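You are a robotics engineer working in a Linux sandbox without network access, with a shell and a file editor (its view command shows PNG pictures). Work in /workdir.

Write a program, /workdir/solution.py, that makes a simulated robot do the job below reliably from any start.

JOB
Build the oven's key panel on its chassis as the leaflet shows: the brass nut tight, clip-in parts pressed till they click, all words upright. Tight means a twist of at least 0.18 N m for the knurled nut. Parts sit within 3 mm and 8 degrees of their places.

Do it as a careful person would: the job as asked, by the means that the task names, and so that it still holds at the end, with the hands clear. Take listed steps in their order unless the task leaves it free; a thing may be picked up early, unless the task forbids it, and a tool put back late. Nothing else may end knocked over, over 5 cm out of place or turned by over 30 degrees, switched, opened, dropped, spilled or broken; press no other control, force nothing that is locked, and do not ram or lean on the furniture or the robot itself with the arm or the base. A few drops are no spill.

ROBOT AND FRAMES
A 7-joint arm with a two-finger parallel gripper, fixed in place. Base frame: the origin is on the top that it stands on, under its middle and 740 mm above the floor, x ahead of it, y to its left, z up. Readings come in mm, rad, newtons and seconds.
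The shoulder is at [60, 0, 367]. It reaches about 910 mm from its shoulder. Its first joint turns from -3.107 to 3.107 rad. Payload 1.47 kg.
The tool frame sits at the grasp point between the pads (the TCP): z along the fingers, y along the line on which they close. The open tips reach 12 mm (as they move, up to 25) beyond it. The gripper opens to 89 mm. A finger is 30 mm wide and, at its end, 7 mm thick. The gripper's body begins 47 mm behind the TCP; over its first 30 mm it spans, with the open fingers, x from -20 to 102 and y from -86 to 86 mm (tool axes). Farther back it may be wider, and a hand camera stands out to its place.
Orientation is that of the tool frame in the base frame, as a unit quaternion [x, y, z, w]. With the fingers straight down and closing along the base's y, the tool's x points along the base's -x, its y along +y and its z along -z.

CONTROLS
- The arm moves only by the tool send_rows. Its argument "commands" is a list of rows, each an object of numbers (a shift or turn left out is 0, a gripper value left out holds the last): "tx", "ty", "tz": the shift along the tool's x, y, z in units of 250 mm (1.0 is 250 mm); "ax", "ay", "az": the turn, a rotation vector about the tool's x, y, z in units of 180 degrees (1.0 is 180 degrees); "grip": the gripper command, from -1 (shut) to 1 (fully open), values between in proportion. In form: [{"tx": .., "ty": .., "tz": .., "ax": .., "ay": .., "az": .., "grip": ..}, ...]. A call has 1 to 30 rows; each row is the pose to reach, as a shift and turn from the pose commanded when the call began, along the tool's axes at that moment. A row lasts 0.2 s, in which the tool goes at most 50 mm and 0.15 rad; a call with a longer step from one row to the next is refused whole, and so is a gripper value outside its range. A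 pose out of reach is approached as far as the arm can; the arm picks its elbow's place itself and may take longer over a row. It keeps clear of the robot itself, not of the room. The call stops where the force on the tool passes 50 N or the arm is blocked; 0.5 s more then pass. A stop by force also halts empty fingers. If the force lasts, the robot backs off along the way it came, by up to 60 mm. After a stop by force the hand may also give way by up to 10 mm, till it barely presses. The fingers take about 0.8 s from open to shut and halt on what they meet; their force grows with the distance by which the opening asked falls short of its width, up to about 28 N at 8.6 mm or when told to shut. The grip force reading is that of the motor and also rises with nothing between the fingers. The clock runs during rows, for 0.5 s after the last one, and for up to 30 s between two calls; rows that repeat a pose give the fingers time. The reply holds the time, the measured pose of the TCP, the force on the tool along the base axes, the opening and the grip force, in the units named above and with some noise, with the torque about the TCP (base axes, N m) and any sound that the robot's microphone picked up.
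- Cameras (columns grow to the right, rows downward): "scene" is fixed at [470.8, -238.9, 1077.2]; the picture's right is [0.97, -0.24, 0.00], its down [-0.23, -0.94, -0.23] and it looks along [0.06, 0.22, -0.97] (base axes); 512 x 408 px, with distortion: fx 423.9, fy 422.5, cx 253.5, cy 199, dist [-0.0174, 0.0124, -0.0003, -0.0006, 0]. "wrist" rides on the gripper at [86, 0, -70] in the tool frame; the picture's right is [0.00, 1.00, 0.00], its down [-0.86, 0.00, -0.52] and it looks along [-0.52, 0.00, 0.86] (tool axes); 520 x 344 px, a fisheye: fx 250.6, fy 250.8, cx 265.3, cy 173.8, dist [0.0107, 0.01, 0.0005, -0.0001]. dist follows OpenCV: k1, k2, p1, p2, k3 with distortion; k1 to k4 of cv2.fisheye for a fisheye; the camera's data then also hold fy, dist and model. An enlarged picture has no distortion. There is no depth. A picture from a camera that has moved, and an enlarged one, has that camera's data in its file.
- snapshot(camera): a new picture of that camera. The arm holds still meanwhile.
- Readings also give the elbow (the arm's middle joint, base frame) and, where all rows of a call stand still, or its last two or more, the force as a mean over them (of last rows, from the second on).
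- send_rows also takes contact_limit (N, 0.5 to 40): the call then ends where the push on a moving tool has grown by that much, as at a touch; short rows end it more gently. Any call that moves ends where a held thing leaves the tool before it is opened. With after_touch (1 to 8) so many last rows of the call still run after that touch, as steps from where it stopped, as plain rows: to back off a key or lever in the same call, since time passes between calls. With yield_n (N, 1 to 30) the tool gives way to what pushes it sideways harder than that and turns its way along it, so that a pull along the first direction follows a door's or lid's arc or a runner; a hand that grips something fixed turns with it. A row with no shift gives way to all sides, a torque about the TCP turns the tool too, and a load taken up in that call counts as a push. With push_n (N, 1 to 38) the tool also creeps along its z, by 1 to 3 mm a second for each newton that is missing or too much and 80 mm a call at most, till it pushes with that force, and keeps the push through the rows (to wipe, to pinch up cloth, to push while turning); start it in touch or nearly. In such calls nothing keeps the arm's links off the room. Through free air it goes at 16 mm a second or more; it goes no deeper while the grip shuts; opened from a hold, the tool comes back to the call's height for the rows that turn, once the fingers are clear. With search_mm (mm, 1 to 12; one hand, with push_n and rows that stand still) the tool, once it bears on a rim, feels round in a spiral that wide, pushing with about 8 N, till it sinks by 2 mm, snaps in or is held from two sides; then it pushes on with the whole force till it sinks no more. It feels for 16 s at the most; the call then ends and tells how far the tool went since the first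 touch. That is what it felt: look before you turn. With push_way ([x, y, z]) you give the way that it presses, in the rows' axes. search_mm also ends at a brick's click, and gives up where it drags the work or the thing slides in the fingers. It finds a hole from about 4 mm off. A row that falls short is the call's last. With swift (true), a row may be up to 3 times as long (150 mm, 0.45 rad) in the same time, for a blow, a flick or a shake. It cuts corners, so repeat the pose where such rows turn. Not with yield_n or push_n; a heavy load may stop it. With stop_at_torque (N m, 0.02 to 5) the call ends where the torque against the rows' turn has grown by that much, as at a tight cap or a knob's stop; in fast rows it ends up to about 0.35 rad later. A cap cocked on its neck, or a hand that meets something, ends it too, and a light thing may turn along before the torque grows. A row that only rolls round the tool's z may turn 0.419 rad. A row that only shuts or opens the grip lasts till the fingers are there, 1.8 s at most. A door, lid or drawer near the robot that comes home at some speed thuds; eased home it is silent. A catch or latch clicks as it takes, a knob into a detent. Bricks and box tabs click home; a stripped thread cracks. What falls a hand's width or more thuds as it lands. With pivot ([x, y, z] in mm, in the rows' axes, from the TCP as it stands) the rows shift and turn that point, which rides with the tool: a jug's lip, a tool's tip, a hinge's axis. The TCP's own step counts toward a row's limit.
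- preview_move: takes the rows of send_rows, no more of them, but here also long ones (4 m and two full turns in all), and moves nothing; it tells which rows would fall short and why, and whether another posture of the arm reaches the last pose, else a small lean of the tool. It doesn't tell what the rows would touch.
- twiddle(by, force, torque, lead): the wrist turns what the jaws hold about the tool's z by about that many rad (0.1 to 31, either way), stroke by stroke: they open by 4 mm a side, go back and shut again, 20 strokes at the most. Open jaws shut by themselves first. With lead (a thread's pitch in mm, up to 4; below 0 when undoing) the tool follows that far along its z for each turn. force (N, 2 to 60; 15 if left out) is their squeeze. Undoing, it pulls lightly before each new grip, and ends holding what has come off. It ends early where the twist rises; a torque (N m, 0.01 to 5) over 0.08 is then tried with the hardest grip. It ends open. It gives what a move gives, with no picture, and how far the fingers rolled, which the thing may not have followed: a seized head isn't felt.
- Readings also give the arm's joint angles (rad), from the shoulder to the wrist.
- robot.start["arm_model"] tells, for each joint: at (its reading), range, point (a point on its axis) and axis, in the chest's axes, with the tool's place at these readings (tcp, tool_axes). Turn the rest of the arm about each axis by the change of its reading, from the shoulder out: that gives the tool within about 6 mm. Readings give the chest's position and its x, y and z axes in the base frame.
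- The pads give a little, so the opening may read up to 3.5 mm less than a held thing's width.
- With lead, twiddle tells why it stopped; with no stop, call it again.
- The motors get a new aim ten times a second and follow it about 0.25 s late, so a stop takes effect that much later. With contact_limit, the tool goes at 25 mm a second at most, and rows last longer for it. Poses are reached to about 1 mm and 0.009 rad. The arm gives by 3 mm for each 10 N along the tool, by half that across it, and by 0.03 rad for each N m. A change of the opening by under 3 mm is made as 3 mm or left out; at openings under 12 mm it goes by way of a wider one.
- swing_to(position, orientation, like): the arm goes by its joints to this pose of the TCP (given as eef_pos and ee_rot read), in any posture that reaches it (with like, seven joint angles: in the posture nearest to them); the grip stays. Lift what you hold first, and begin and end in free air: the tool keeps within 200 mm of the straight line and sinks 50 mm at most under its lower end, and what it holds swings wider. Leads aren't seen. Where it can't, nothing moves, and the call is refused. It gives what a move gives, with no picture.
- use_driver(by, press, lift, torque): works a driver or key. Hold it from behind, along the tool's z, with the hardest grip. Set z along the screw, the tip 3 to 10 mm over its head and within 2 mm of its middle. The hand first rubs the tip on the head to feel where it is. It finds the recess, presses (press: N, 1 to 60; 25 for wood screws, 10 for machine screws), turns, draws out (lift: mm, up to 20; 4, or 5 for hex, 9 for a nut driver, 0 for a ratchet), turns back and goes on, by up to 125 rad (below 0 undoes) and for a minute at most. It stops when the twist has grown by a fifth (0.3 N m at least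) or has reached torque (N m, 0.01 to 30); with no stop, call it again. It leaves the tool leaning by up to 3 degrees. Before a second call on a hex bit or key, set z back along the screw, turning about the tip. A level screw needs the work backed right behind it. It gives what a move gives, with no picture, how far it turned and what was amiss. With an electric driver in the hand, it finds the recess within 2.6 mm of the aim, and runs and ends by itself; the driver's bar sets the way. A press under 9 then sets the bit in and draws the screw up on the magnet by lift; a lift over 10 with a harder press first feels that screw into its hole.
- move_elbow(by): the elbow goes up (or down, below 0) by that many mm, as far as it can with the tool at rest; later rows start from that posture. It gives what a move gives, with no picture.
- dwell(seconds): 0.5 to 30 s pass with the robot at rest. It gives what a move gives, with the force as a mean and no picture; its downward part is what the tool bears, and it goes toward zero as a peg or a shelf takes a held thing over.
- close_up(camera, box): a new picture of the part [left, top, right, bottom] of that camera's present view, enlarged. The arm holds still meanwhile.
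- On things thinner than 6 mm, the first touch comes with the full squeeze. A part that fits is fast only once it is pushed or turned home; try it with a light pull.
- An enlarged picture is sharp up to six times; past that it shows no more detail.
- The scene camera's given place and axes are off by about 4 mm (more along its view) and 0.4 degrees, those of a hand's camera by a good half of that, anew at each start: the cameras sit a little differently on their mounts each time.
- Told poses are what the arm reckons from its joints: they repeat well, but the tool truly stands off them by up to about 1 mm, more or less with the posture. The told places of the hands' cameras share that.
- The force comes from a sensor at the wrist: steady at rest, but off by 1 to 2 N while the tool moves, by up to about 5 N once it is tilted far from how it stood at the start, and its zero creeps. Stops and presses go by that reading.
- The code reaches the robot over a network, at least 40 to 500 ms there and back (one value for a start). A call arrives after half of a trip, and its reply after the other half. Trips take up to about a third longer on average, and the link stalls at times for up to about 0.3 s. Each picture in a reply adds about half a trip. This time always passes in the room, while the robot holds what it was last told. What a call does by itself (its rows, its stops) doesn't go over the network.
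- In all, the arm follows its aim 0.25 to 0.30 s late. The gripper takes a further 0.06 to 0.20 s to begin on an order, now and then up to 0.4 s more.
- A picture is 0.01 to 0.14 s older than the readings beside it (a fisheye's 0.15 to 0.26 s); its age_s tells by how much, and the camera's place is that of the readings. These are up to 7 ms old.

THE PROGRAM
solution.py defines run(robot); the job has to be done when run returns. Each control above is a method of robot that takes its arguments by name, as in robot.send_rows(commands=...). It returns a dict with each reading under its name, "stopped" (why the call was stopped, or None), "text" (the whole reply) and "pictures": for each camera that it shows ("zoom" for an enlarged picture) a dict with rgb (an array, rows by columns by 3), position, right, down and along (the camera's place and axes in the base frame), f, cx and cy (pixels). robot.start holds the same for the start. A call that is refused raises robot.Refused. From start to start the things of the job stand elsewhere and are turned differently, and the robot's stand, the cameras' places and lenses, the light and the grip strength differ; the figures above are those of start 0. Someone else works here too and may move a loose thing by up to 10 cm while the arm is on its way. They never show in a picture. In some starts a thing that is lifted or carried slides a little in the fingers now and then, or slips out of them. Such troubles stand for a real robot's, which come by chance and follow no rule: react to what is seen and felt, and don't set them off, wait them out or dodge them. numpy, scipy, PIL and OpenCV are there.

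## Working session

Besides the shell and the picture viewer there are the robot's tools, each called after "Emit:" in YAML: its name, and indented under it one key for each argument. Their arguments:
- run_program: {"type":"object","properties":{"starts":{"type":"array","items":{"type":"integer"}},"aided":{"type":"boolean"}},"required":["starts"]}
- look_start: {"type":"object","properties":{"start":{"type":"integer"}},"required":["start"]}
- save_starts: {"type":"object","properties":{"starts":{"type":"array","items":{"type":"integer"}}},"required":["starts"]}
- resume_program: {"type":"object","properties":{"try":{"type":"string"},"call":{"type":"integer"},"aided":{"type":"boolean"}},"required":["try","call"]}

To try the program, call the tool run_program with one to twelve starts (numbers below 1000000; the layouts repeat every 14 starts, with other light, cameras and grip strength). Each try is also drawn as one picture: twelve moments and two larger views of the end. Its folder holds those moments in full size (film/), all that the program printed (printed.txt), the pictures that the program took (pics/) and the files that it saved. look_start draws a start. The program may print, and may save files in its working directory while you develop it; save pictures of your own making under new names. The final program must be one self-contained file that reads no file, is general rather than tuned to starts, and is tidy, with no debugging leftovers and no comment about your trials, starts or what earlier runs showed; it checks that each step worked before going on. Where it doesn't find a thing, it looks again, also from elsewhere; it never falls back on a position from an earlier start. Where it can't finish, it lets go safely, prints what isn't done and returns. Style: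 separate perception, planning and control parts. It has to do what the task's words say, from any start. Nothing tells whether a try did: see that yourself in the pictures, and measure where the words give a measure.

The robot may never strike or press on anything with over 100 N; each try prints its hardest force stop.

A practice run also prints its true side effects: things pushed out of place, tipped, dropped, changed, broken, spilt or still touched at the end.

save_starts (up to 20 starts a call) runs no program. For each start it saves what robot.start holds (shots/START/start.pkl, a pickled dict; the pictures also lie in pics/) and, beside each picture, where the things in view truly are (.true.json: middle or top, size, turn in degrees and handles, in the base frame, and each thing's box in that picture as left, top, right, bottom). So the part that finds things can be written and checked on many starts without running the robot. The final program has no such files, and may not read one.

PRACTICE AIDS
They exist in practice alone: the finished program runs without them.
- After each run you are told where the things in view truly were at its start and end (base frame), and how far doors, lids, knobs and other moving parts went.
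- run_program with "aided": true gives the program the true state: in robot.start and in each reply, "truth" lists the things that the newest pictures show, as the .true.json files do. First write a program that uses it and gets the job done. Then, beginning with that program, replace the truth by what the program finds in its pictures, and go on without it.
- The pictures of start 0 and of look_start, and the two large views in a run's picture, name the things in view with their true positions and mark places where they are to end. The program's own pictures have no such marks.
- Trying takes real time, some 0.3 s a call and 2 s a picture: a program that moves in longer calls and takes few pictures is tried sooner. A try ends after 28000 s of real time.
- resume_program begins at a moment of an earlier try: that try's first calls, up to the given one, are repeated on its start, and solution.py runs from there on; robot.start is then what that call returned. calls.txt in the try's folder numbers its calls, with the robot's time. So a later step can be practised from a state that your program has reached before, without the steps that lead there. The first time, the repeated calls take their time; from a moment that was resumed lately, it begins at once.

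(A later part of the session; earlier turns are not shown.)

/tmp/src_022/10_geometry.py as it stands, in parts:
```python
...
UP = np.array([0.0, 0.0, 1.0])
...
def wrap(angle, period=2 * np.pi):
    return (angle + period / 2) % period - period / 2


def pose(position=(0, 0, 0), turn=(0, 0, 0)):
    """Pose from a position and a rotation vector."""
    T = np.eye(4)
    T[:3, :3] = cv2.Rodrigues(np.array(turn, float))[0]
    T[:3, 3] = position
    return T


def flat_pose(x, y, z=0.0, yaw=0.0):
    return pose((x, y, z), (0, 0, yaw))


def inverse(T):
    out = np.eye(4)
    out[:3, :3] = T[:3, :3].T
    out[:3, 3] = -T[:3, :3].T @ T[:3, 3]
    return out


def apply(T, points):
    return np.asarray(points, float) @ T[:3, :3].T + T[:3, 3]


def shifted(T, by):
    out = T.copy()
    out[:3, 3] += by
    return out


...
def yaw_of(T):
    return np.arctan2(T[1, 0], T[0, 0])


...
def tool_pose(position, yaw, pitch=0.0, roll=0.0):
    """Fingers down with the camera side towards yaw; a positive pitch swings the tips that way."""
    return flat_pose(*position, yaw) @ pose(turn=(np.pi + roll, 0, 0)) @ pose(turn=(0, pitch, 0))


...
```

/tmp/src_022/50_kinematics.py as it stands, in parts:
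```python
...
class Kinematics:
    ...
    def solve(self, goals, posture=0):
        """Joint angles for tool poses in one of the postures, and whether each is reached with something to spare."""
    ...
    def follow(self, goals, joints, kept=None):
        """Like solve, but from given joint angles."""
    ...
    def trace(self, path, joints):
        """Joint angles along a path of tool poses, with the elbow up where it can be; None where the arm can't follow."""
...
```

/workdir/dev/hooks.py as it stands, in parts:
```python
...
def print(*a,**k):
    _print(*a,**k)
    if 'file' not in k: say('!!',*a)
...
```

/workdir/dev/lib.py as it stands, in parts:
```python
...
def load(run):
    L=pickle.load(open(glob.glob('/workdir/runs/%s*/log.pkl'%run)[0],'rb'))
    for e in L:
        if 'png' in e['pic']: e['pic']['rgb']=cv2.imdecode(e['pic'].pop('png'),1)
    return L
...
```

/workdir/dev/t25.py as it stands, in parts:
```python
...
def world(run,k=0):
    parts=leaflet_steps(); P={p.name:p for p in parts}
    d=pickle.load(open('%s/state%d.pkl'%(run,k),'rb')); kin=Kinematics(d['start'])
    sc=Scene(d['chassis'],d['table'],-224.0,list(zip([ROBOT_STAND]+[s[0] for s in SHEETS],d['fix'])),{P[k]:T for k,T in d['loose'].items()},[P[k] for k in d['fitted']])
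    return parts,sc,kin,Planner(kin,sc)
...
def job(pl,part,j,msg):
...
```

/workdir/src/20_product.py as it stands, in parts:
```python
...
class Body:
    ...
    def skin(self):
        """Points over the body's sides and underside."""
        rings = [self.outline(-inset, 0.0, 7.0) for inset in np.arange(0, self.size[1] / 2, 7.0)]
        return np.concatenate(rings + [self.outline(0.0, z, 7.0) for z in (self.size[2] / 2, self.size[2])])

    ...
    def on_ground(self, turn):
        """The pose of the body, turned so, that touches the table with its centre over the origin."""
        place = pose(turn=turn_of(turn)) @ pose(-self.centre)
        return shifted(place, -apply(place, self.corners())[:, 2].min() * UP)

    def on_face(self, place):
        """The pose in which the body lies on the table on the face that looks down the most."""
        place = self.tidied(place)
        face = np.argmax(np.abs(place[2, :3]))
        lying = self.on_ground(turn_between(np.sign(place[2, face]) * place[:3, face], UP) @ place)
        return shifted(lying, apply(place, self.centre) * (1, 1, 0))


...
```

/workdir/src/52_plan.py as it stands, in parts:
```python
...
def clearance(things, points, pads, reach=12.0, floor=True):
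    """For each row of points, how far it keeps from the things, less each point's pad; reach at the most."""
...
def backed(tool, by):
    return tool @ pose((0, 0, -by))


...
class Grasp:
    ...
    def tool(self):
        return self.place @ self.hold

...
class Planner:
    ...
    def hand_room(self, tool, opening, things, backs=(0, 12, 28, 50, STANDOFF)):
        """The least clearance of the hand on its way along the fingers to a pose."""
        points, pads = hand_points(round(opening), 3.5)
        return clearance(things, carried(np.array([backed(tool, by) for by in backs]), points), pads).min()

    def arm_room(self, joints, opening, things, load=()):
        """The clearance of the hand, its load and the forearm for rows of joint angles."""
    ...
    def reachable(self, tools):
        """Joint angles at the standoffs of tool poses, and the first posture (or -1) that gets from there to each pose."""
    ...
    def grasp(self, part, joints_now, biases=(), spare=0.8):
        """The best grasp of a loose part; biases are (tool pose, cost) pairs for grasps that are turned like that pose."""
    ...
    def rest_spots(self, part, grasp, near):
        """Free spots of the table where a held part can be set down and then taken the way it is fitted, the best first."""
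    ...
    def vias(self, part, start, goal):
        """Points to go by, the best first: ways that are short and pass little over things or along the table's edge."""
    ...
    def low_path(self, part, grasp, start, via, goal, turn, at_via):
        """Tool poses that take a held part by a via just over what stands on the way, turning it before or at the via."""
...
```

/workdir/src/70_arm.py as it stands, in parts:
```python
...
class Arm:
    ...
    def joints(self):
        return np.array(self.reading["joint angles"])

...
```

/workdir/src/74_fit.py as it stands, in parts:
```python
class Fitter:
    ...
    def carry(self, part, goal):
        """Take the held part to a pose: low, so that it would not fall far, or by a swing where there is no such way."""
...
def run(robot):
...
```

```bash
cd /workdir; cat dev/t25.py | head -40; grep -c "carry None" runs/02[34]*/trace.txt; grep -h -A4 "carry None" runs/02[34]*/trace.txt | cut -c1-170 | head -60
```

```text
exec(open('/workdir/dev/lib.py').read())
import time
def world(run,k=0):
    parts=leaflet_steps(); P={p.name:p for p in parts}
    d=pickle.load(open('%s/state%d.pkl'%(run,k),'rb')); kin=Kinematics(d['start'])
    sc=Scene(d['chassis'],d['table'],-224.0,list(zip([ROBOT_STAND]+[s[0] for s in SHEETS],d['fix'])),{P[k]:T for k,T in d['loose'].items()},[P[k] for k in d['fitted']])
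    return parts,sc,kin,Planner(kin,sc)
def do_carry(pl,part,g,goal,msg):
    t=time.time(); start=shifted(g.place,15*UP); j=pl.kinematics.follow((start@g.hold)[None],g.joints[None])[0][0]
    path=pl.carry(part,g,j,start,goal)
    if path is None:
        msg.append('second'); start=backed(start@g.hold,75)@inverse(g.hold); j=pl.kinematics.follow((start@g.hold)[None],g.joints[None])[0][0]
        path=pl.carry(part,g,j,start,goal)
    if path is None: msg.append('NO PATH %.1fs'%(time.time()-t)); return pl.reachable([goal@g.hold])[0][0]
    A=pl.kinematics.trace(path,j)
    msg.append('%d rows %.0fmm top %.0f q2 %.1f q4 %.1f %.1fs'%(len(path),np.linalg.norm(np.diff(path[:,:2,3],axis=0),axis=1).sum(),(path@inverse(g.hold))[:,2,3].max(),A[-1,2],A[-1,4],time.time()-t))
    return A[-1]
def job(pl,part,j,msg):
    sc=pl.scene
    for _ in range(5):
        t=time.time(); g=pl.grasp(part,j)
        if g is None: msg.append('NO GRASP'); return j
        msg.append('| %s c%.1f p%.0f %.1fs'%('D' if g.direct else 'I',g.cost,np.degrees(np.arcsin(g.tool[2,0])),time.time()-t)); sc.loose.pop(part)
        if g.direct: return do_carry(pl,part,g,shifted(sc.seat(part),(part.body.entry+9)*UP),msg)
        t=time.time(); spot=next(pl.rest_spots(part,g,g.place[:3,3]*(1,1,0)),None)
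        if spot is None: msg.append('NO SPOT'); return j
        msg.append('spot %.1fs p%.0f'%(time.time()-t,np.degrees(np.arcsin((g.landing[0]@g.hold)[2,0]))))
        j=do_carry(pl,part,g,shifted(spot@g.landing[0],30*UP),msg); sc.loose[part]=spot@g.landing[1]
    msg.append('LOOP'); return j
if __name__=='__main__':
  for run in sorted(glob.glob('/workdir/runs/'+sys.argv[1])):
    parts,sc,kin,pl=world(run); j=kin.solve(tool_pose((500,0,250),0))[0][0]; print(run[-7:])
    for part in parts:
        if part not in sc.loose: continue
        msg=[]; at=sc.loose[part][:2,3].round(); j=job(pl,part,j,msg); sc.loose.pop(part,None); sc.fitted.append(part)
        s=' '.join(msg)
        if len(sys.argv)>2 or 'NO' in s or 'LOOP' in s or 'second' in s: print('  ',part.name,at,s,flush=True)
runs/023_start56/trace.txt:0
runs/023_start57/trace.txt:1
runs/023_start58/trace.txt:0
runs/023_start59/trace.txt:2
runs/023_start60/trace.txt:2
runs/023_start61/trace.txt:5
runs/023_start62/trace.txt:0
runs/023_start63/trace.txt:1
runs/023_start64/trace.txt:0
runs/023_start65/trace.txt:0
runs/023_start67/trace.txt:0
runs/023_start68/trace.txt:1
runs/024_start69/trace.txt:2
runs/024_start70/trace.txt:0
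runs/024_start71/trace.txt:1
runs/024_start72/trace.txt:0
runs/024_start73/trace.txt:0
runs/024_start74/trace.txt:2
runs/024_start75/trace.txt:0
runs/024_start76/trace.txt:0
runs/024_start77/trace.txt:1
runs/024_start78/trace.txt:2
runs/024_start79/trace.txt:0
runs/024_start81/trace.txt:0
  carry None [ 0.97  0.29  0.03  2.73 -0.05  0.47  0.01]
 81 send_rows carry/withdraw t=150.8 p=[201.1, 225.1, 114.0] F=[-0.3, -0.2, -0.3] T=[0.02, -0.03, 0.02] o=46.8 g=28 
  carry (9, '110 mm', 'top 85') [ 0.96  0.07  0.06  2.67 -0.02  0.75 -0.01]
 82 send_rows set_down/carry t=154.4 p=[308.4, 252.3, 58.9] F=[-0.2, -0.3, -0.1] T=[0.03, -0.02, 0.0] o=46.8 g=28 
 83 send_rows set_down/feel t=158.6 p=[308.3, 252.9, 28.7] F=[0.0, -0.3, 0.9] T=[0.03, -0.01, -0.01] o=46.8 g=28 STOP 
--
  carry None [-0.66  0.61  0.74  2.75  2.2  -0.47 -2.13]
131 send_rows carry/withdraw t=233.3 p=[193.7, -25.6, 115.9] F=[-1.3, 0.2, -0.5] T=[-0.04, -0.17, -0.01] o=28.1 g=28 
  carry None [-1.01  0.47  1.07  2.67  2.54 -0.7  -2.5 ]
132 send_rows carry/withdraw t=236.3 p=[193.4, -25.8, 191.0] F=[-1.4, 0.4, 0.0] T=[-0.05, -0.21, 0.0] o=28.1 g=28 
133 REFUSED travel/swing swing_to was refused: it found no way there; nothing moved
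134 REFUSED travel/swing swing_to was refused: it found no way there; nothing moved
135 swing_to  travel/swing t=238.4 p=[480.0, -60.0, 154.0] F=[1.5, 0.4, -0.9] T=[-0.03, 0.17, -0.02] o=28.1 g=28 
--
  carry None [0.93 0.28 0.04 2.77 0.05 0.45 0.06]
 67 send_rows carry/withdraw t=110.8 p=[201.3, 210.9, 114.6] F=[0.6, -0.4, -0.6] T=[0.03, 0.1, -0.04] o=46.8 g=28 
  carry None [0.91 0.04 0.05 2.71 0.04 0.75 0.06]
 68 send_rows carry/withdraw t=112.8 p=[201.5, 211.1, 189.3] F=[0.0, 0.4, -0.5] T=[-0.05, 0.01, 0.01] o=46.8 g=28 
 69 swing_to  travel/swing t=115.1 p=[383.2, -100.5, 100.4] F=[-0.4, 0.2, -0.2] T=[-0.02, -0.05, 0.01] o=46.8 g=28 
 70 send_rows set_down/carry t=116.8 p=[373.5, -111.7, 58.2] F=[-0.1, -0.1, -0.4] T=[0.0, 0.0, 0.0] o=46.8 g=28 
 71 send_rows set_down/feel t=120.9 p=[374.0, -112.2, 28.4] F=[0.1, -0.1, 0.8] T=[0.04, 0.02, -0.01] o=46.8 g=28 STOP 
--
  carry None [ 1.31  0.36 -0.1   2.6  -1.3   0.31 -0.55]
225 send_rows carry/withdraw t=273.7 p=[190.4, 307.9, 119.7] F=[-0.6, 0.0, -0.8] T=[0.0, -0.1, -0.02] o=27.9 g=28 
  carry None [ 1.25  0.04  0.01  2.72 -0.89  0.45 -0.96]
226 send_rows carry/withdraw t=276.5 p=[189.8, 309.0, 195.8] F=[-0.6, 0.1, -0.2] T=[0.02, -0.07, -0.01] o=27.9 g=28 
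227 swing_to  travel/swing t=277.7 p=[190.0, 308.6, 255.5] F=[-0.4, 0.3, -0.3] T=[-0.03, -0.05, -0.03] o=27.9 g=28 
228 swing_to  travel/swing t=281.1 p=[389.2, 197.3, 232.5] F=[-0.3, 0.1, -0.1] T=[-0.01, -0.02, -0.01] o=27.9 g=28 
229 swing_to  travel/swing t=282.5 p=[295.4, 141.5, 102.9] F=[-0.3, 0.0, -0.4] T=[0.03, -0.01, -0.01] o=27.9 g=28 
--
  carry None [-0.71  0.17 -0.17  2.98 -0.85  0.32 -0.03]
296 send_rows carry/withdraw t=390.2 p=[183.7, -137.4, 116.2] F=[0.0, -0.1, -0.1] T=[0.04, 0.02, -0.01] o=10.8 g=28 
  carry (20, '391 mm', 'top 86') [-0.63 -0.23 -0.04  3.   -0.36  0.68 -0.35]
297 send_rows set_down/carry t=396.0 p=[571.2, -136.3, 60.8] F=[-0.2, 0.3, -0.1] T=[-0.04, 0.0, 0.01] o=10.8 g=28 
298 send_rows set_down/feel t=400.2 p=[572.0, -136.4, 30.3] F=[0.2, -0.1, 0.2] T=[0.02, 0.03, 0.0] o=10.8 g=28 STOP 
--
  carry None [-0.5   0.73  0.63  2.58 -0.53  1.06 -2.68]
562 send_rows carry/withdraw t=968.2 p=[220.7, 58.2, 85.2] F=[-0.5, 0.0, -0.3] T=[0.01, -0.02, 0.04] o=56.0 g=28 
  carry None [-0.52  0.65  0.75  2.44 -0.39  1.27 -2.75]
563 send_rows carry/withdraw t=972.7 p=[220.6, 57.9, 159.6] F=[-0.6, -0.1, -0.1] T=[0.03, -0.06, 0.02] o=56.0 g=28 
564 REFUSED travel/swing swing_to was refused: it found no way there; nothing moved
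565 REFUSED travel/swing swing_to was refused: it found no way there; nothing moved
566 swing_to  travel/swing t=975.4 p=[339.7, 50.5, 139.5] F=[-0.5, -0.2, 0.0] T=[0.04, -0.06, 0.0] o=56.0 g=28 
--
  carry None [-0.51  0.43  0.6   2.88  1.99 -0.27 -2.01]
236 send_rows carry/withdraw t=563.6 p=[194.8, -43.3, 114.1] F=[-0.5, -0.5, 0.2] T=[0.06, -0.09, -0.05] o=58.0 g=27 
  carry (15, '300 mm', 'top 88') [-1.23  0.33  1.24  2.77  2.5  -0.57 -2.63]
237 send_rows set_down/carry t=569.1 p=[370.6, 199.0, 56.5] F=[-0.5, -0.1, 0.3] T=[0.0, -0.1, -0.05] o=58.0 g=28 
238 send_rows set_down/feel t=573.3 p=[371.3, 198.4, 26.4] F=[-0.5, 0.0, 0.6] T=[0.0, -0.1, -0.03] o=58.0 g=28 STOP 
--
  carry None [-0.54  0.71  0.62  2.6  -0.53  1.06 -2.68]
 63 send_rows carry/withdraw t=135.3 p=[217.5, 47.3, 87.3] F=[0.2, 0.0, -0.3] T=[0.03, 0.04, -0.03] o=13.7 g=28 
  carry (25, '460 mm', 'top 58') [-0.56  0.63  0.75  2.46 -0.39  1.26 -2.76]
 64 send_rows set_down/carry t=142.0 p=[621.6, 240.0, 58.7] F=[0.3, 0.1, -0.1] T=[-0.02, 0.01, 0.08] o=13.7 g=28 
 65 send_rows set_down/feel t=145.8 p=[621.8, 240.1, 32.2] F=[0.2, 0.2, 1.0] T=[-0.03, 0.02, 0.09] o=13.7 g=28 STOP 
--
  carry None [ 0.18  1.45 -0.17  0.79 -1.29  0.46  1.84]
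302 send_rows carry/withdraw t=628.5 p=[871.8, 36.0, 118.4] F=[-0.6, 0.4, 0.1] T=[-0.01, -0.03, -0.02] o=14.0 g=28 
  carry None [ 0.2   1.23 -0.16  1.   -1.27  0.46  1.8 ]
303 send_rows carry/withdraw t=631.1 p=[871.5, 35.9, 193.1] F=[0.2, 0.0, 0.4] T=[0.04, 0.07, -0.03] o=14.0 g=28 
```

```bash
cd /workdir; cat > dev/t42.py <<'E'
exec(open('/workdir/dev/t25.py').read().split("if __name__")[0])
L=load('024_start78'); e=L[89]; parts,sc,kin,pl=world('/workdir/runs/024_start78',14); P={p.name:p for p in parts}
part=P['black cap']; sc.loose={P[k]:T for k,T in e['loose'].items()}; sc.loose[part]=e['hunt']['pose']
j=kin.solve(e['tool'])[0][0]; g=pl.grasp(part,j); print(g.cost,g.joints,g.tool[:3,:3]); sc.loose.pop(part)
start=shifted(g.place,15*UP); j=kin.follow((start@g.hold)[None],g.joints[None])[0][0]; print(j)
for spot in itertools.islice(pl.rest_spots(part,g,g.place[:3,3]*(1,1,0)),8):
    t=time.time(); goal=shifted(spot@g.landing[0],30*UP); path=pl.carry(part,g,j,start,goal)
    print(spot[:3,3],np.degrees(yaw_of(spot)),None if path is None else len(path),'%.1f'%(time.time()-t),pl.reachable([goal@g.hold]), (goal@g.hold)[:3,2])
goal=shifted(next(pl.rest_spots(part,g,g.place[:3,3]*(1,1,0)))@g.landing[0],30*UP)
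turn = wrap(np.arctan2(*(goal @ g.hold)[1::-1, 1]) - np.arctan2(*(start @ g.hold)[1::-1, 1]))
things, ld = sc.things(part), apply(inverse(g.hold), part.body.skin())
for via,at in itertools.product(pl.vias(part,start[:3,3],goal[:3,3]),(False,True)):
    for way in (turn,turn-2*np.pi*np.sign(turn)):
        path=pl.low_path(part,g,start,via,goal,way,at); A=kin.trace(path,j)
        print(via,at,'%.2f'%way,None if A is None else pl.arm_room(np.r_[j[None],A],g.widths[0],things,ld).min())
E
export OMP_NUM_THREADS=1; python3 dev/t42.py
```

```text
7.383461869625921 [ 0.05  0.68  0.    1.81 -0.43  0.56 -1.75] [[-0.54  0.83  0.14]
 [ 0.8   0.56 -0.22]
 [-0.26  0.   -0.97]]
[ 0.04  0.84 -0.02  1.72 -0.45  0.48 -1.75]
[715.23 -41.14   0.  ] -86.18011328720405 None 2.3 (array([[ 0.12,  1.45,  0.7 ,  0.81, -1.64,  1.8 ,  2.3 ]]), array([3])) [ 0.06 -0.88 -0.47]
[698.28 -34.61   0.  ] False 2.62 None
[698.28 -34.61   0.  ] False -3.67 None
[698.28 -34.61   0.  ] True 2.62 None
[698.28 -34.61   0.  ] True -3.67 None
[725.15  13.87   0.  ] False 2.62 None
[725.15  13.87   0.  ] False -3.67 None
[725.15  13.87   0.  ] True 2.62 None
[725.15  13.87   0.  ] True -3.67 None
[675.3 -86.2   0. ] False 2.62 None
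[675.3 -86.2   0. ] False -3.67 None
[675.3 -86.2   0. ] True 2.62 None
[675.3 -86.2   0. ] True -3.67 None
[750.26 -61.09   0.  ] False 2.62 None
[750.26 -61.09   0.  ] False -3.67 None
[750.26 -61.09   0.  ] True 2.62 None
[750.26 -61.09   0.  ] True -3.67 None
[650.15  13.76   0.  ] False 2.62 None
[650.15  13.76   0.  ] False -3.67 None
[650.15  13.76   0.  ] True 2.62 None
[650.15  13.76   0.  ] True -3.67 None
[625.23 -36.28   0.  ] False 2.62 None
[625.23 -36.28   0.  ] False -3.67 None
[625.23 -36.28   0.  ] True 2.62 None
[625.23 -36.28   0.  ] True -3.67 None
```

```bash
cd /workdir; cat > dev/t43.py <<'E'
exec(open('/workdir/dev/t42.py').read().split("for spot in")[0])
spot=next(pl.rest_spots(part,g,g.place[:3,3]*(1,1,0)))
tool=spot@g.landing[0]@g.hold
print(tool, pl.reachable([tool]), kin.solve(tool), kin.solve(backed(tool,75)), kin.solve(shifted(tool,30*UP)))
print(g.landing[1])
things=sc.things(part)
for x,y in ((600,-60),(650,-60),(700,-60),(620,60),(400,-60)):
  for yaw in range(0,360,30):
    t=flat_pose(x,y,0,np.radians(yaw))@g.landing[0]@g.hold; (j,),(p,)=pl.reachable([t])
    print(x,y,yaw,t[:3,2],p,j,'%.1f %.1f'%(pl.hand_room(t,g.parting,things),pl.arm_room(j[None],g.parting,things)[0]))
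E
export OMP_NUM_THREADS=1; python3 dev/t43.py
```

```text
7.383461869625921 [ 0.05  0.68  0.    1.81 -0.43  0.56 -1.75] [[-0.54  0.83  0.14]
 [ 0.8   0.56 -0.22]
 [-0.26  0.   -0.97]]
[ 0.04  0.84 -0.02  1.72 -0.45  0.48 -1.75]
[[  0.03  -1.     0.06 714.07]
 [ -0.47  -0.07  -0.88 -23.7 ]
 [  0.88   0.    -0.47  26.14]
 [  0.     0.     0.     1.  ]] (array([[ 0.38,  1.45,  0.  ,  0.73, -1.  ,  1.53,  2.24]]), array([0])) (array([[ 0.28,  1.45,  0.  ,  0.83, -1.07,  1.4 ,  2.29]]), array([ True])) (array([[ 0.38,  1.45,  0.  ,  0.73, -1.  ,  1.53,  2.24]]), array([ True])) (array([[ 0.3 ,  2.  ,  0.  , -0.2 , -1.04,  1.66,  1.89]]), array([False]))
[[-1.  0.  0. -0.]
 [-0. -1.  0. -0.]
 [ 0. -0.  1.  0.]
 [ 0.  0.  0.  1.]]
600 -60 0 [ 0.88 -0.   -0.47] -1 [ 0.71  0.79 -0.7   2.59  3.06  1.17 -2.61] -8.3 1.6
600 -60 30 [ 0.76  0.44 -0.47] 0 [-0.54  0.65  0.    2.32  1.99  1.01 -2.97] -8.3 12.0
600 -60 60 [ 0.44  0.76 -0.47] 0 [-0.63  0.86  0.    1.86  1.26  1.17 -2.69] -6.1 12.0
600 -60 90 [ 0.    0.88 -0.47] 3 [-0.99  1.38  0.7   1.13  0.17  1.41 -2.21] -5.9 12.0
600 -60 120 [-0.44  0.76 -0.47] -1 [-0.17  1.41 -0.7   0.84  1.15  2.07 -2.83] -5.9 12.0
600 -60 150 [-0.76  0.44 -0.47] -1 [-0.04  1.5  -0.7   0.58  0.7   2.33  2.97] -5.9 12.0
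600 -60 180 [-0.88  0.   -0.47] -1 [ 0.27  1.39 -0.7   0.86  0.42  2.04  2.68] -6.1 12.0
600 -60 210 [-0.76 -0.44 -0.47] -1 [ 0.28  1.63 -0.7   0.37  0.22  2.13  2.49] -6.5 4.4
600 -60 240 [-0.44 -0.76 -0.47] -1 [ 0.38  1.73 -0.7   0.22 -0.03  2.    2.27] -8.3 10.3
600 -60 270 [-0.   -0.88 -0.47] 0 [ 0.4   1.05  0.    1.47 -0.97  1.39  2.57] -11.4 3.2
600 -60 300 [ 0.44 -0.76 -0.47] 0 [ 0.39  0.76  0.    2.08 -1.54  1.07  2.8 ] -11.4 -6.0
600 -60 330 [ 0.76 -0.44 -0.47] 3 [-0.6   0.79  0.7   2.51 -2.53  1.35  2.72] -8.6 5.5
650 -60 0 [ 0.88 -0.   -0.47] -1 [ 0.68  0.84 -0.7   2.43  3.03  1.05 -2.57] -8.3 5.6
650 -60 30 [ 0.76  0.44 -0.47] 0 [-0.47  0.71  0.    2.18  2.01  0.96 -2.88] -7.2 12.0
650 -60 60 [ 0.44  0.76 -0.47] 0 [-0.58  0.94  0.    1.69  1.27  1.17 -2.59] 0.3 12.0
650 -60 90 [ 0.    0.88 -0.47] -1 [-0.42  1.63 -0.7   0.48  1.55  1.94 -2.34] 4.2 12.0
650 -60 120 [-0.44  0.76 -0.47] -1 [-0.35  1.66 -0.7   0.29  1.29  2.3  -2.63] 4.2 12.0
650 -60 150 [-0.76  0.44 -0.47] -1 [-0.06  1.53 -0.7   0.49  0.69  2.36  2.94] 4.2 12.0
650 -60 180 [-0.88  0.   -0.47] -1 [ 0.24  1.47 -0.7   0.72  0.37  2.18  2.52] -6.1 12.0
650 -60 210 [-0.76 -0.44 -0.47] -1 [ 0.22  1.69 -0.7   0.21  0.22  2.23  2.44] 4.2 12.0
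650 -60 240 [-0.44 -0.76 -0.47] -1 [ 0.29  1.79 -0.7   0.02 -0.02  2.07  2.25] 4.2 12.0
650 -60 270 [-0.   -0.88 -0.47] 3 [-0.01  1.34  0.7   1.17 -1.56  1.81  2.54] -7.8 12.0
650 -60 300 [ 0.44 -0.76 -0.47] 0 [ 0.35  0.84  0.    1.91 -1.52  1.06  2.69] -10.4 -6.0
650 -60 330 [ 0.76 -0.44 -0.47] 3 [-0.59  0.85  0.7   2.36 -2.53  1.28  2.63] -7.9 5.9
700 -60 0 [ 0.88 -0.   -0.47] -1 [ 0.66  0.9  -0.7   2.25  3.01  0.95 -2.52] -7.9 12.0
700 -60 30 [ 0.76  0.44 -0.47] 0 [-0.41  0.78  0.    2.02  2.02  0.91 -2.8 ] -1.4 12.0
700 -60 60 [ 0.44  0.76 -0.47] 0 [-0.53  1.05  0.    1.49  1.27  1.18 -2.48] 4.2 12.0
700 -60 90 [ 0.    0.88 -0.47] -1 [-0.49  1.75 -0.7   0.18  1.64  1.92 -2.17] 4.2 12.0
700 -60 120 [-0.44  0.76 -0.47] -1 [-0.34  1.66 -0.7   0.25  1.23  2.45 -2.78] 4.2 12.0
700 -60 150 [-0.76  0.44 -0.47] -1 [ 0.05  1.42 -0.7   0.75  0.77  2.21  3.02] 1.9 12.0
700 -60 180 [-0.88  0.   -0.47] -1 [ 0.22  1.49 -0.7   0.64  0.36  2.2   2.44] 4.2 12.0
700 -60 210 [-0.76 -0.44 -0.47] -1 [ 0.17  1.72 -0.7   0.09  0.22  2.26  2.39] 4.2 12.0
700 -60 240 [-0.44 -0.76 -0.47] -1 [ 0.55  1.48 -0.7   0.78  0.01  1.7   2.21] 1.9 6.9
700 -60 270 [-0.   -0.88 -0.47] 3 [ 0.12  1.53  0.7   0.73 -1.64  1.81  2.32] 4.2 12.0
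700 -60 300 [ 0.44 -0.76 -0.47] 0 [ 0.32  0.93  0.    1.73 -1.5   1.05  2.59] -2.2 2.7
700 -60 330 [ 0.76 -0.44 -0.47] 0 [ 0.15  0.73  0.    2.13 -2.34  0.87  2.91] -7.9 5.8
620 60 0 [ 0.88 -0.   -0.47] -1 [ 1.09  0.82 -0.7   2.47  3.4   0.9  -2.59] -11.8 -5.6
620 60 30 [ 0.76  0.44 -0.47] 4 [ 0.6   0.81 -0.7   2.45  2.53  1.32 -2.69] -11.8 -0.6
620 60 60 [ 0.44  0.76 -0.47] 0 [-0.38  0.79  0.    2.02  1.53  1.06 -2.76] -8.5 4.8
620 60 90 [ 0.    0.88 -0.47] 0 [-0.39  1.1   0.    1.37  0.97  1.41 -2.52] -8.3 8.5
620 60 120 [-0.44  0.76 -0.47] -1 [-0.21  1.68 -0.7   0.31  1.42  2.13 -2.45] -6.2 12.0
620 60 150 [-0.76  0.44 -0.47] -1 [ 0.03  1.55 -0.7   0.45  0.96  2.33 -3.  ] -5.9 12.0
620 60 180 [-0.88  0.   -0.47] -1 [ 0.35  1.48 -0.7   0.68  0.47  2.26  2.67] -2.2 12.0
620 60 210 [-0.76 -0.44 -0.47] -1 [ 0.32  1.72 -0.7   0.1   0.33  2.35  2.58] -5.9 12.0
620 60 240 [-0.44 -0.76 -0.47] -1 [ 0.72  1.49 -0.7   0.75  0.09  1.85  2.33] -6.2 -3.4
620 60 270 [-0.   -0.88 -0.47] 0 [ 0.58  1.33  0.    0.93 -0.83  1.65  2.44] -12.2 4.5
620 60 300 [ 0.44 -0.76 -0.47] 0 [ 0.61  0.89  0.    1.8  -1.27  1.17  2.65] -11.8 -5.6
620 60 330 [ 0.76 -0.44 -0.47] 0 [ 0.51  0.67  0.    2.27 -2.    0.99  2.93] -12.2 -5.6
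400 -60 0 [ 0.88 -0.   -0.47] 0 [-0.89  0.61  0.    3.03  2.37  1.43  2.75] -14.1 -14.1
400 -60 30 [ 0.76  0.44 -0.47] -1 [-0.23  0.71 -0.7   2.74  1.8   1.55  3.07] 4.2 11.5
400 -60 60 [ 0.44  0.76 -0.47] 3 [-1.74  0.83  0.7   2.41  0.55  0.78 -2.64] 4.2 12.0
400 -60 90 [ 0.    0.88 -0.47] 0 [-0.8   0.83  0.    1.91  0.68  1.39 -2.86] 4.2 12.0
400 -60 120 [-0.44  0.76 -0.47] 0 [-0.58  1.04  0.    1.46  0.41  1.67 -2.87] 1.9 12.0
400 -60 150 [-0.76  0.44 -0.47] 3 [-0.73  1.37  0.7   1.06 -0.35  1.95 -2.67] -1.6 12.0
400 -60 180 [-0.88  0.   -0.47] 3 [-0.43  1.4   0.7   0.95 -0.61  2.08 -2.92] -7.9 12.0
400 -60 210 [-0.76 -0.44 -0.47] 0 [ 0.16  1.11  0.    1.31 -0.33  1.76  2.9 ] -7.9 5.8
400 -60 240 [-0.44 -0.76 -0.47] 0 [ 0.38  0.9   0.    1.76 -0.58  1.48  2.85] -3.7 -3.7
400 -60 270 [-0.   -0.88 -0.47] 4 [ 1.32  0.9  -0.7   2.26 -0.36  0.9   2.53] 4.2 12.0
400 -60 300 [ 0.44 -0.76 -0.47] -1 [ 1.48  0.73 -0.7   2.64 -1.11  0.64  3.01] 4.2 12.0
400 -60 330 [ 0.76 -0.44 -0.47] 0 [ 0.67  0.55  0.    2.94 -2.08  1.23 -2.8 ] -0.2 -0.2
```

```bash
cd /workdir; cat > dev/t44.py <<'E'
exec(open('/workdir/dev/t25.py').read().split("if __name__")[0])
import multiprocessing as mp
runs=sorted(glob.glob('/workdir/runs/023_start*'))
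def one(seed):
    rng=np.random.default_rng(seed); run=runs[seed%len(runs)]; k=int(rng.choice([0,3,4,6,7,8,9,11,13,14,15,16,17,18]))
    parts,sc,kin,pl=world(run,k); part=parts[k]; sc.loose.pop(part,None); body=part.body
    while True:
        turn=[(np.pi/2,0,0),(-np.pi/2,0,0),(0,np.pi/2,0),(np.pi,0,0)][rng.integers(4)]
        if body.size[0]>40 : turn=(np.pi,0,0)
        xy=apply(sc.chassis,(rng.uniform(-200,260),rng.uniform(-170,130),0))*(1,1,0)
        place=shifted(body.on_face(body.on_ground(flat_pose(0,0,0,rng.uniform(0,6.3))@pose(turn=turn))),xy)
        if clearance(sc.things(part),apply(place,body.skin())[None],0.0,floor=False)[0]>8 and np.linalg.norm(xy[:2]-(60,0))<720: break
    sc.loose[part]=place; msg=[]; t=time.time(); job(pl,part,kin.solve(tool_pose((500,0,250),0))[0][0],msg)
    return '%d %s %s %s up %s %.0fs '%(seed,run[-2:],part.name,xy[:2].round(),place[2,:3].round(),time.time()-t)+' '.join(msg)
if __name__=='__main__':
    with mp.Pool(2) as P:
        for s in P.imap(one,range(int(sys.argv[1]),int(sys.argv[2]))): print(s,flush=True)
E
export OMP_NUM_THREADS=1; time python3 dev/t44.py 0 50 > v/t44a.txt; grep -c "" v/t44a.txt; grep "NO\|LOOP\|second" v/t44a.txt | cut -c1-330
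```

```text
50
0 56 STOP key [770.  26.] up [-0.  1.  0.] 10s | I c6.8 p-20 0.7s spot 5.0s p62 second NO PATH 4.1s | D c1.2 p-0 0.2s 10 rows 151mm top 50 q2 0.0 q4 0.0 0.1s
9 65 display cover [363.  74.] up [-0.  0. -1.] 34s | I c29.0 p-25 0.9s NO SPOT
11 68 scale ring [359.  83.] up [ 0. -0. -1.] 29s | I c55.3 p0 2.8s spot 2.8s p-2 6 rows 61mm top 38 q2 0.0 q4 0.0 0.0s | I c55.1 p0 2.8s spot 2.8s p-2 4 rows 1mm top 38 q2 0.0 q4 0.0 0.0s | I c55.1 p0 2.9s spot 2.9s p-2 4 rows 1mm top 38 q2 0.0 q4 0.0 0.0s | I c55.1 p0 2.9s spot 2.9s p-2 4 rows 1mm top 38 q2 0.0 q4 0.0 0.0s | I
16 60 yellow cap [310. 105.] up [0. 1. 0.] 52s | I c9.3 p-15 0.7s NO SPOT
21 65 key frame [701. 125.] up [-0.  0. -1.] 28s | I c34.8 p-25 1.1s NO SPOT
24 56 display cover [679. -44.] up [ 0. -0. -1.] 41s | I c29.3 p-25 0.9s NO SPOT
25 57 yellow cap [250.   8.] up [0. 1. 0.] 52s | I c6.6 p-15 0.6s NO SPOT
28 60 black cap [707.  72.] up [ 0.  0. -1.] 89s | I c31.4 p-20 0.7s NO SPOT
29 61 timer knob [259. -38.] up [1. 0. 0.] 24s | I c8.6 p0 4.9s spot 12.2s p62 second NO PATH 6.2s | D c0.4 p-0 0.2s 21 rows 218mm top 61 q2 0.0 q4 0.0 0.1s
30 62 scale ring [706. -12.] up [ 0.  0. -1.] 28s | I c55.4 p0 2.8s spot 2.8s p2 6 rows 87mm top 38 q2 -0.0 q4 -0.0 0.0s | I c55.0 p-0 2.9s spot 2.8s p-2 4 rows 1mm top 38 q2 -0.0 q4 0.0 0.0s | I c55.0 p0 2.8s spot 2.8s p-2 4 rows 1mm top 38 q2 -0.0 q4 0.0 0.0s | I c55.0 p0 2.9s spot 2.8s p-2 4 rows 1mm top 38 q2 -0.0 q4 0.0 0.0
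35 68 scale ring [300.  79.] up [ 0.  0. -1.] 27s | I c55.3 p0 2.8s spot 2.8s p-2 6 rows 92mm top 38 q2 -0.0 q4 -0.0 0.0s | I c55.1 p0 2.7s spot 2.7s p-2 4 rows 1mm top 38 q2 0.0 q4 -0.0 0.0s | I c55.1 p0 2.6s spot 2.7s p-2 4 rows 1mm top 38 q2 0.0 q4 -0.0 0.0s | I c55.1 p0 2.7s spot 2.7s p-2 4 rows 1mm top 38 q2 0.0 q4 -0.0 0.0
36 56 display cover [360. -18.] up [ 0.  0. -1.] 40s | I c29.0 p-25 0.8s NO SPOT
40 60 yellow cap [724. -15.] up [ 0. -1.  0.] 5s | I c7.4 p-15 0.6s spot 0.4s p62 second NO PATH 3.4s | D c2.3 p-0 0.1s 9 rows 141mm top 60 q2 -0.0 q4 0.0 0.1s
42 62 scale ring [749. 170.] up [ 0.  0. -1.] 29s | I c55.8 p0 2.8s spot 2.8s p-2 10 rows 171mm top 38 q2 -0.0 q4 0.0 0.1s | I c55.0 p-0 2.8s spot 2.9s p-2 4 rows 1mm top 38 q2 -0.0 q4 0.0 0.0s | I c55.0 p0 2.8s spot 2.8s p-2 4 rows 1mm top 38 q2 -0.0 q4 0.0 0.0s | I c55.0 p-0 2.8s spot 2.8s p-2 4 rows 1mm top 38 q2 -0.0 q4 0.0 
44 64 black cap [744. -58.] up [-1. -0.  0.] 50s | I c26.4 p0 0.8s spot 0.7s p2 6 rows 77mm top 40 q2 0.0 q4 0.0 0.0s | I c5.7 p-15 0.7s NO SPOT
45 65 OPEN key [709. 182.] up [ 0.  0. -1.] 69s | I c29.7 p-25 0.9s NO SPOT
47 68 scale ring [388. 126.] up [-0. -0. -1.] 29s | I c55.3 p0 2.8s spot 2.9s p-2 4 rows 29mm top 38 q2 0.0 q4 -0.0 0.0s | I c55.1 p0 2.8s spot 2.9s p-2 4 rows 1mm top 38 q2 0.0 q4 -0.0 0.0s | I c55.1 p0 2.9s spot 2.9s p-2 4 rows 1mm top 38 q2 0.0 q4 -0.0 0.0s | I c55.1 p0 2.9s spot 2.9s p-2 4 rows 1mm top 38 q2 0.0 q4 -0.0 0.0s
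48 56 scale ring [747.  21.] up [ 0.  0. -1.] 29s | I c55.6 p0 2.8s spot 2.8s p-2 8 rows 119mm top 38 q2 -0.0 q4 -0.0 0.0s | I c55.0 p0 2.9s spot 2.9s p-2 4 rows 1mm top 38 q2 0.0 q4 -0.0 0.0s | I c55.0 p0 3.0s spot 3.0s p-2 4 rows 1mm top 38 q2 0.0 q4 -0.0 0.0s | I c55.0 p-0 2.9s spot 2.8s p-2 4 rows 1mm top 38 q2 0.0 q4 -0.0 0
real	9m28.624s
user	18m3.812s
sys	0m0.425s
```

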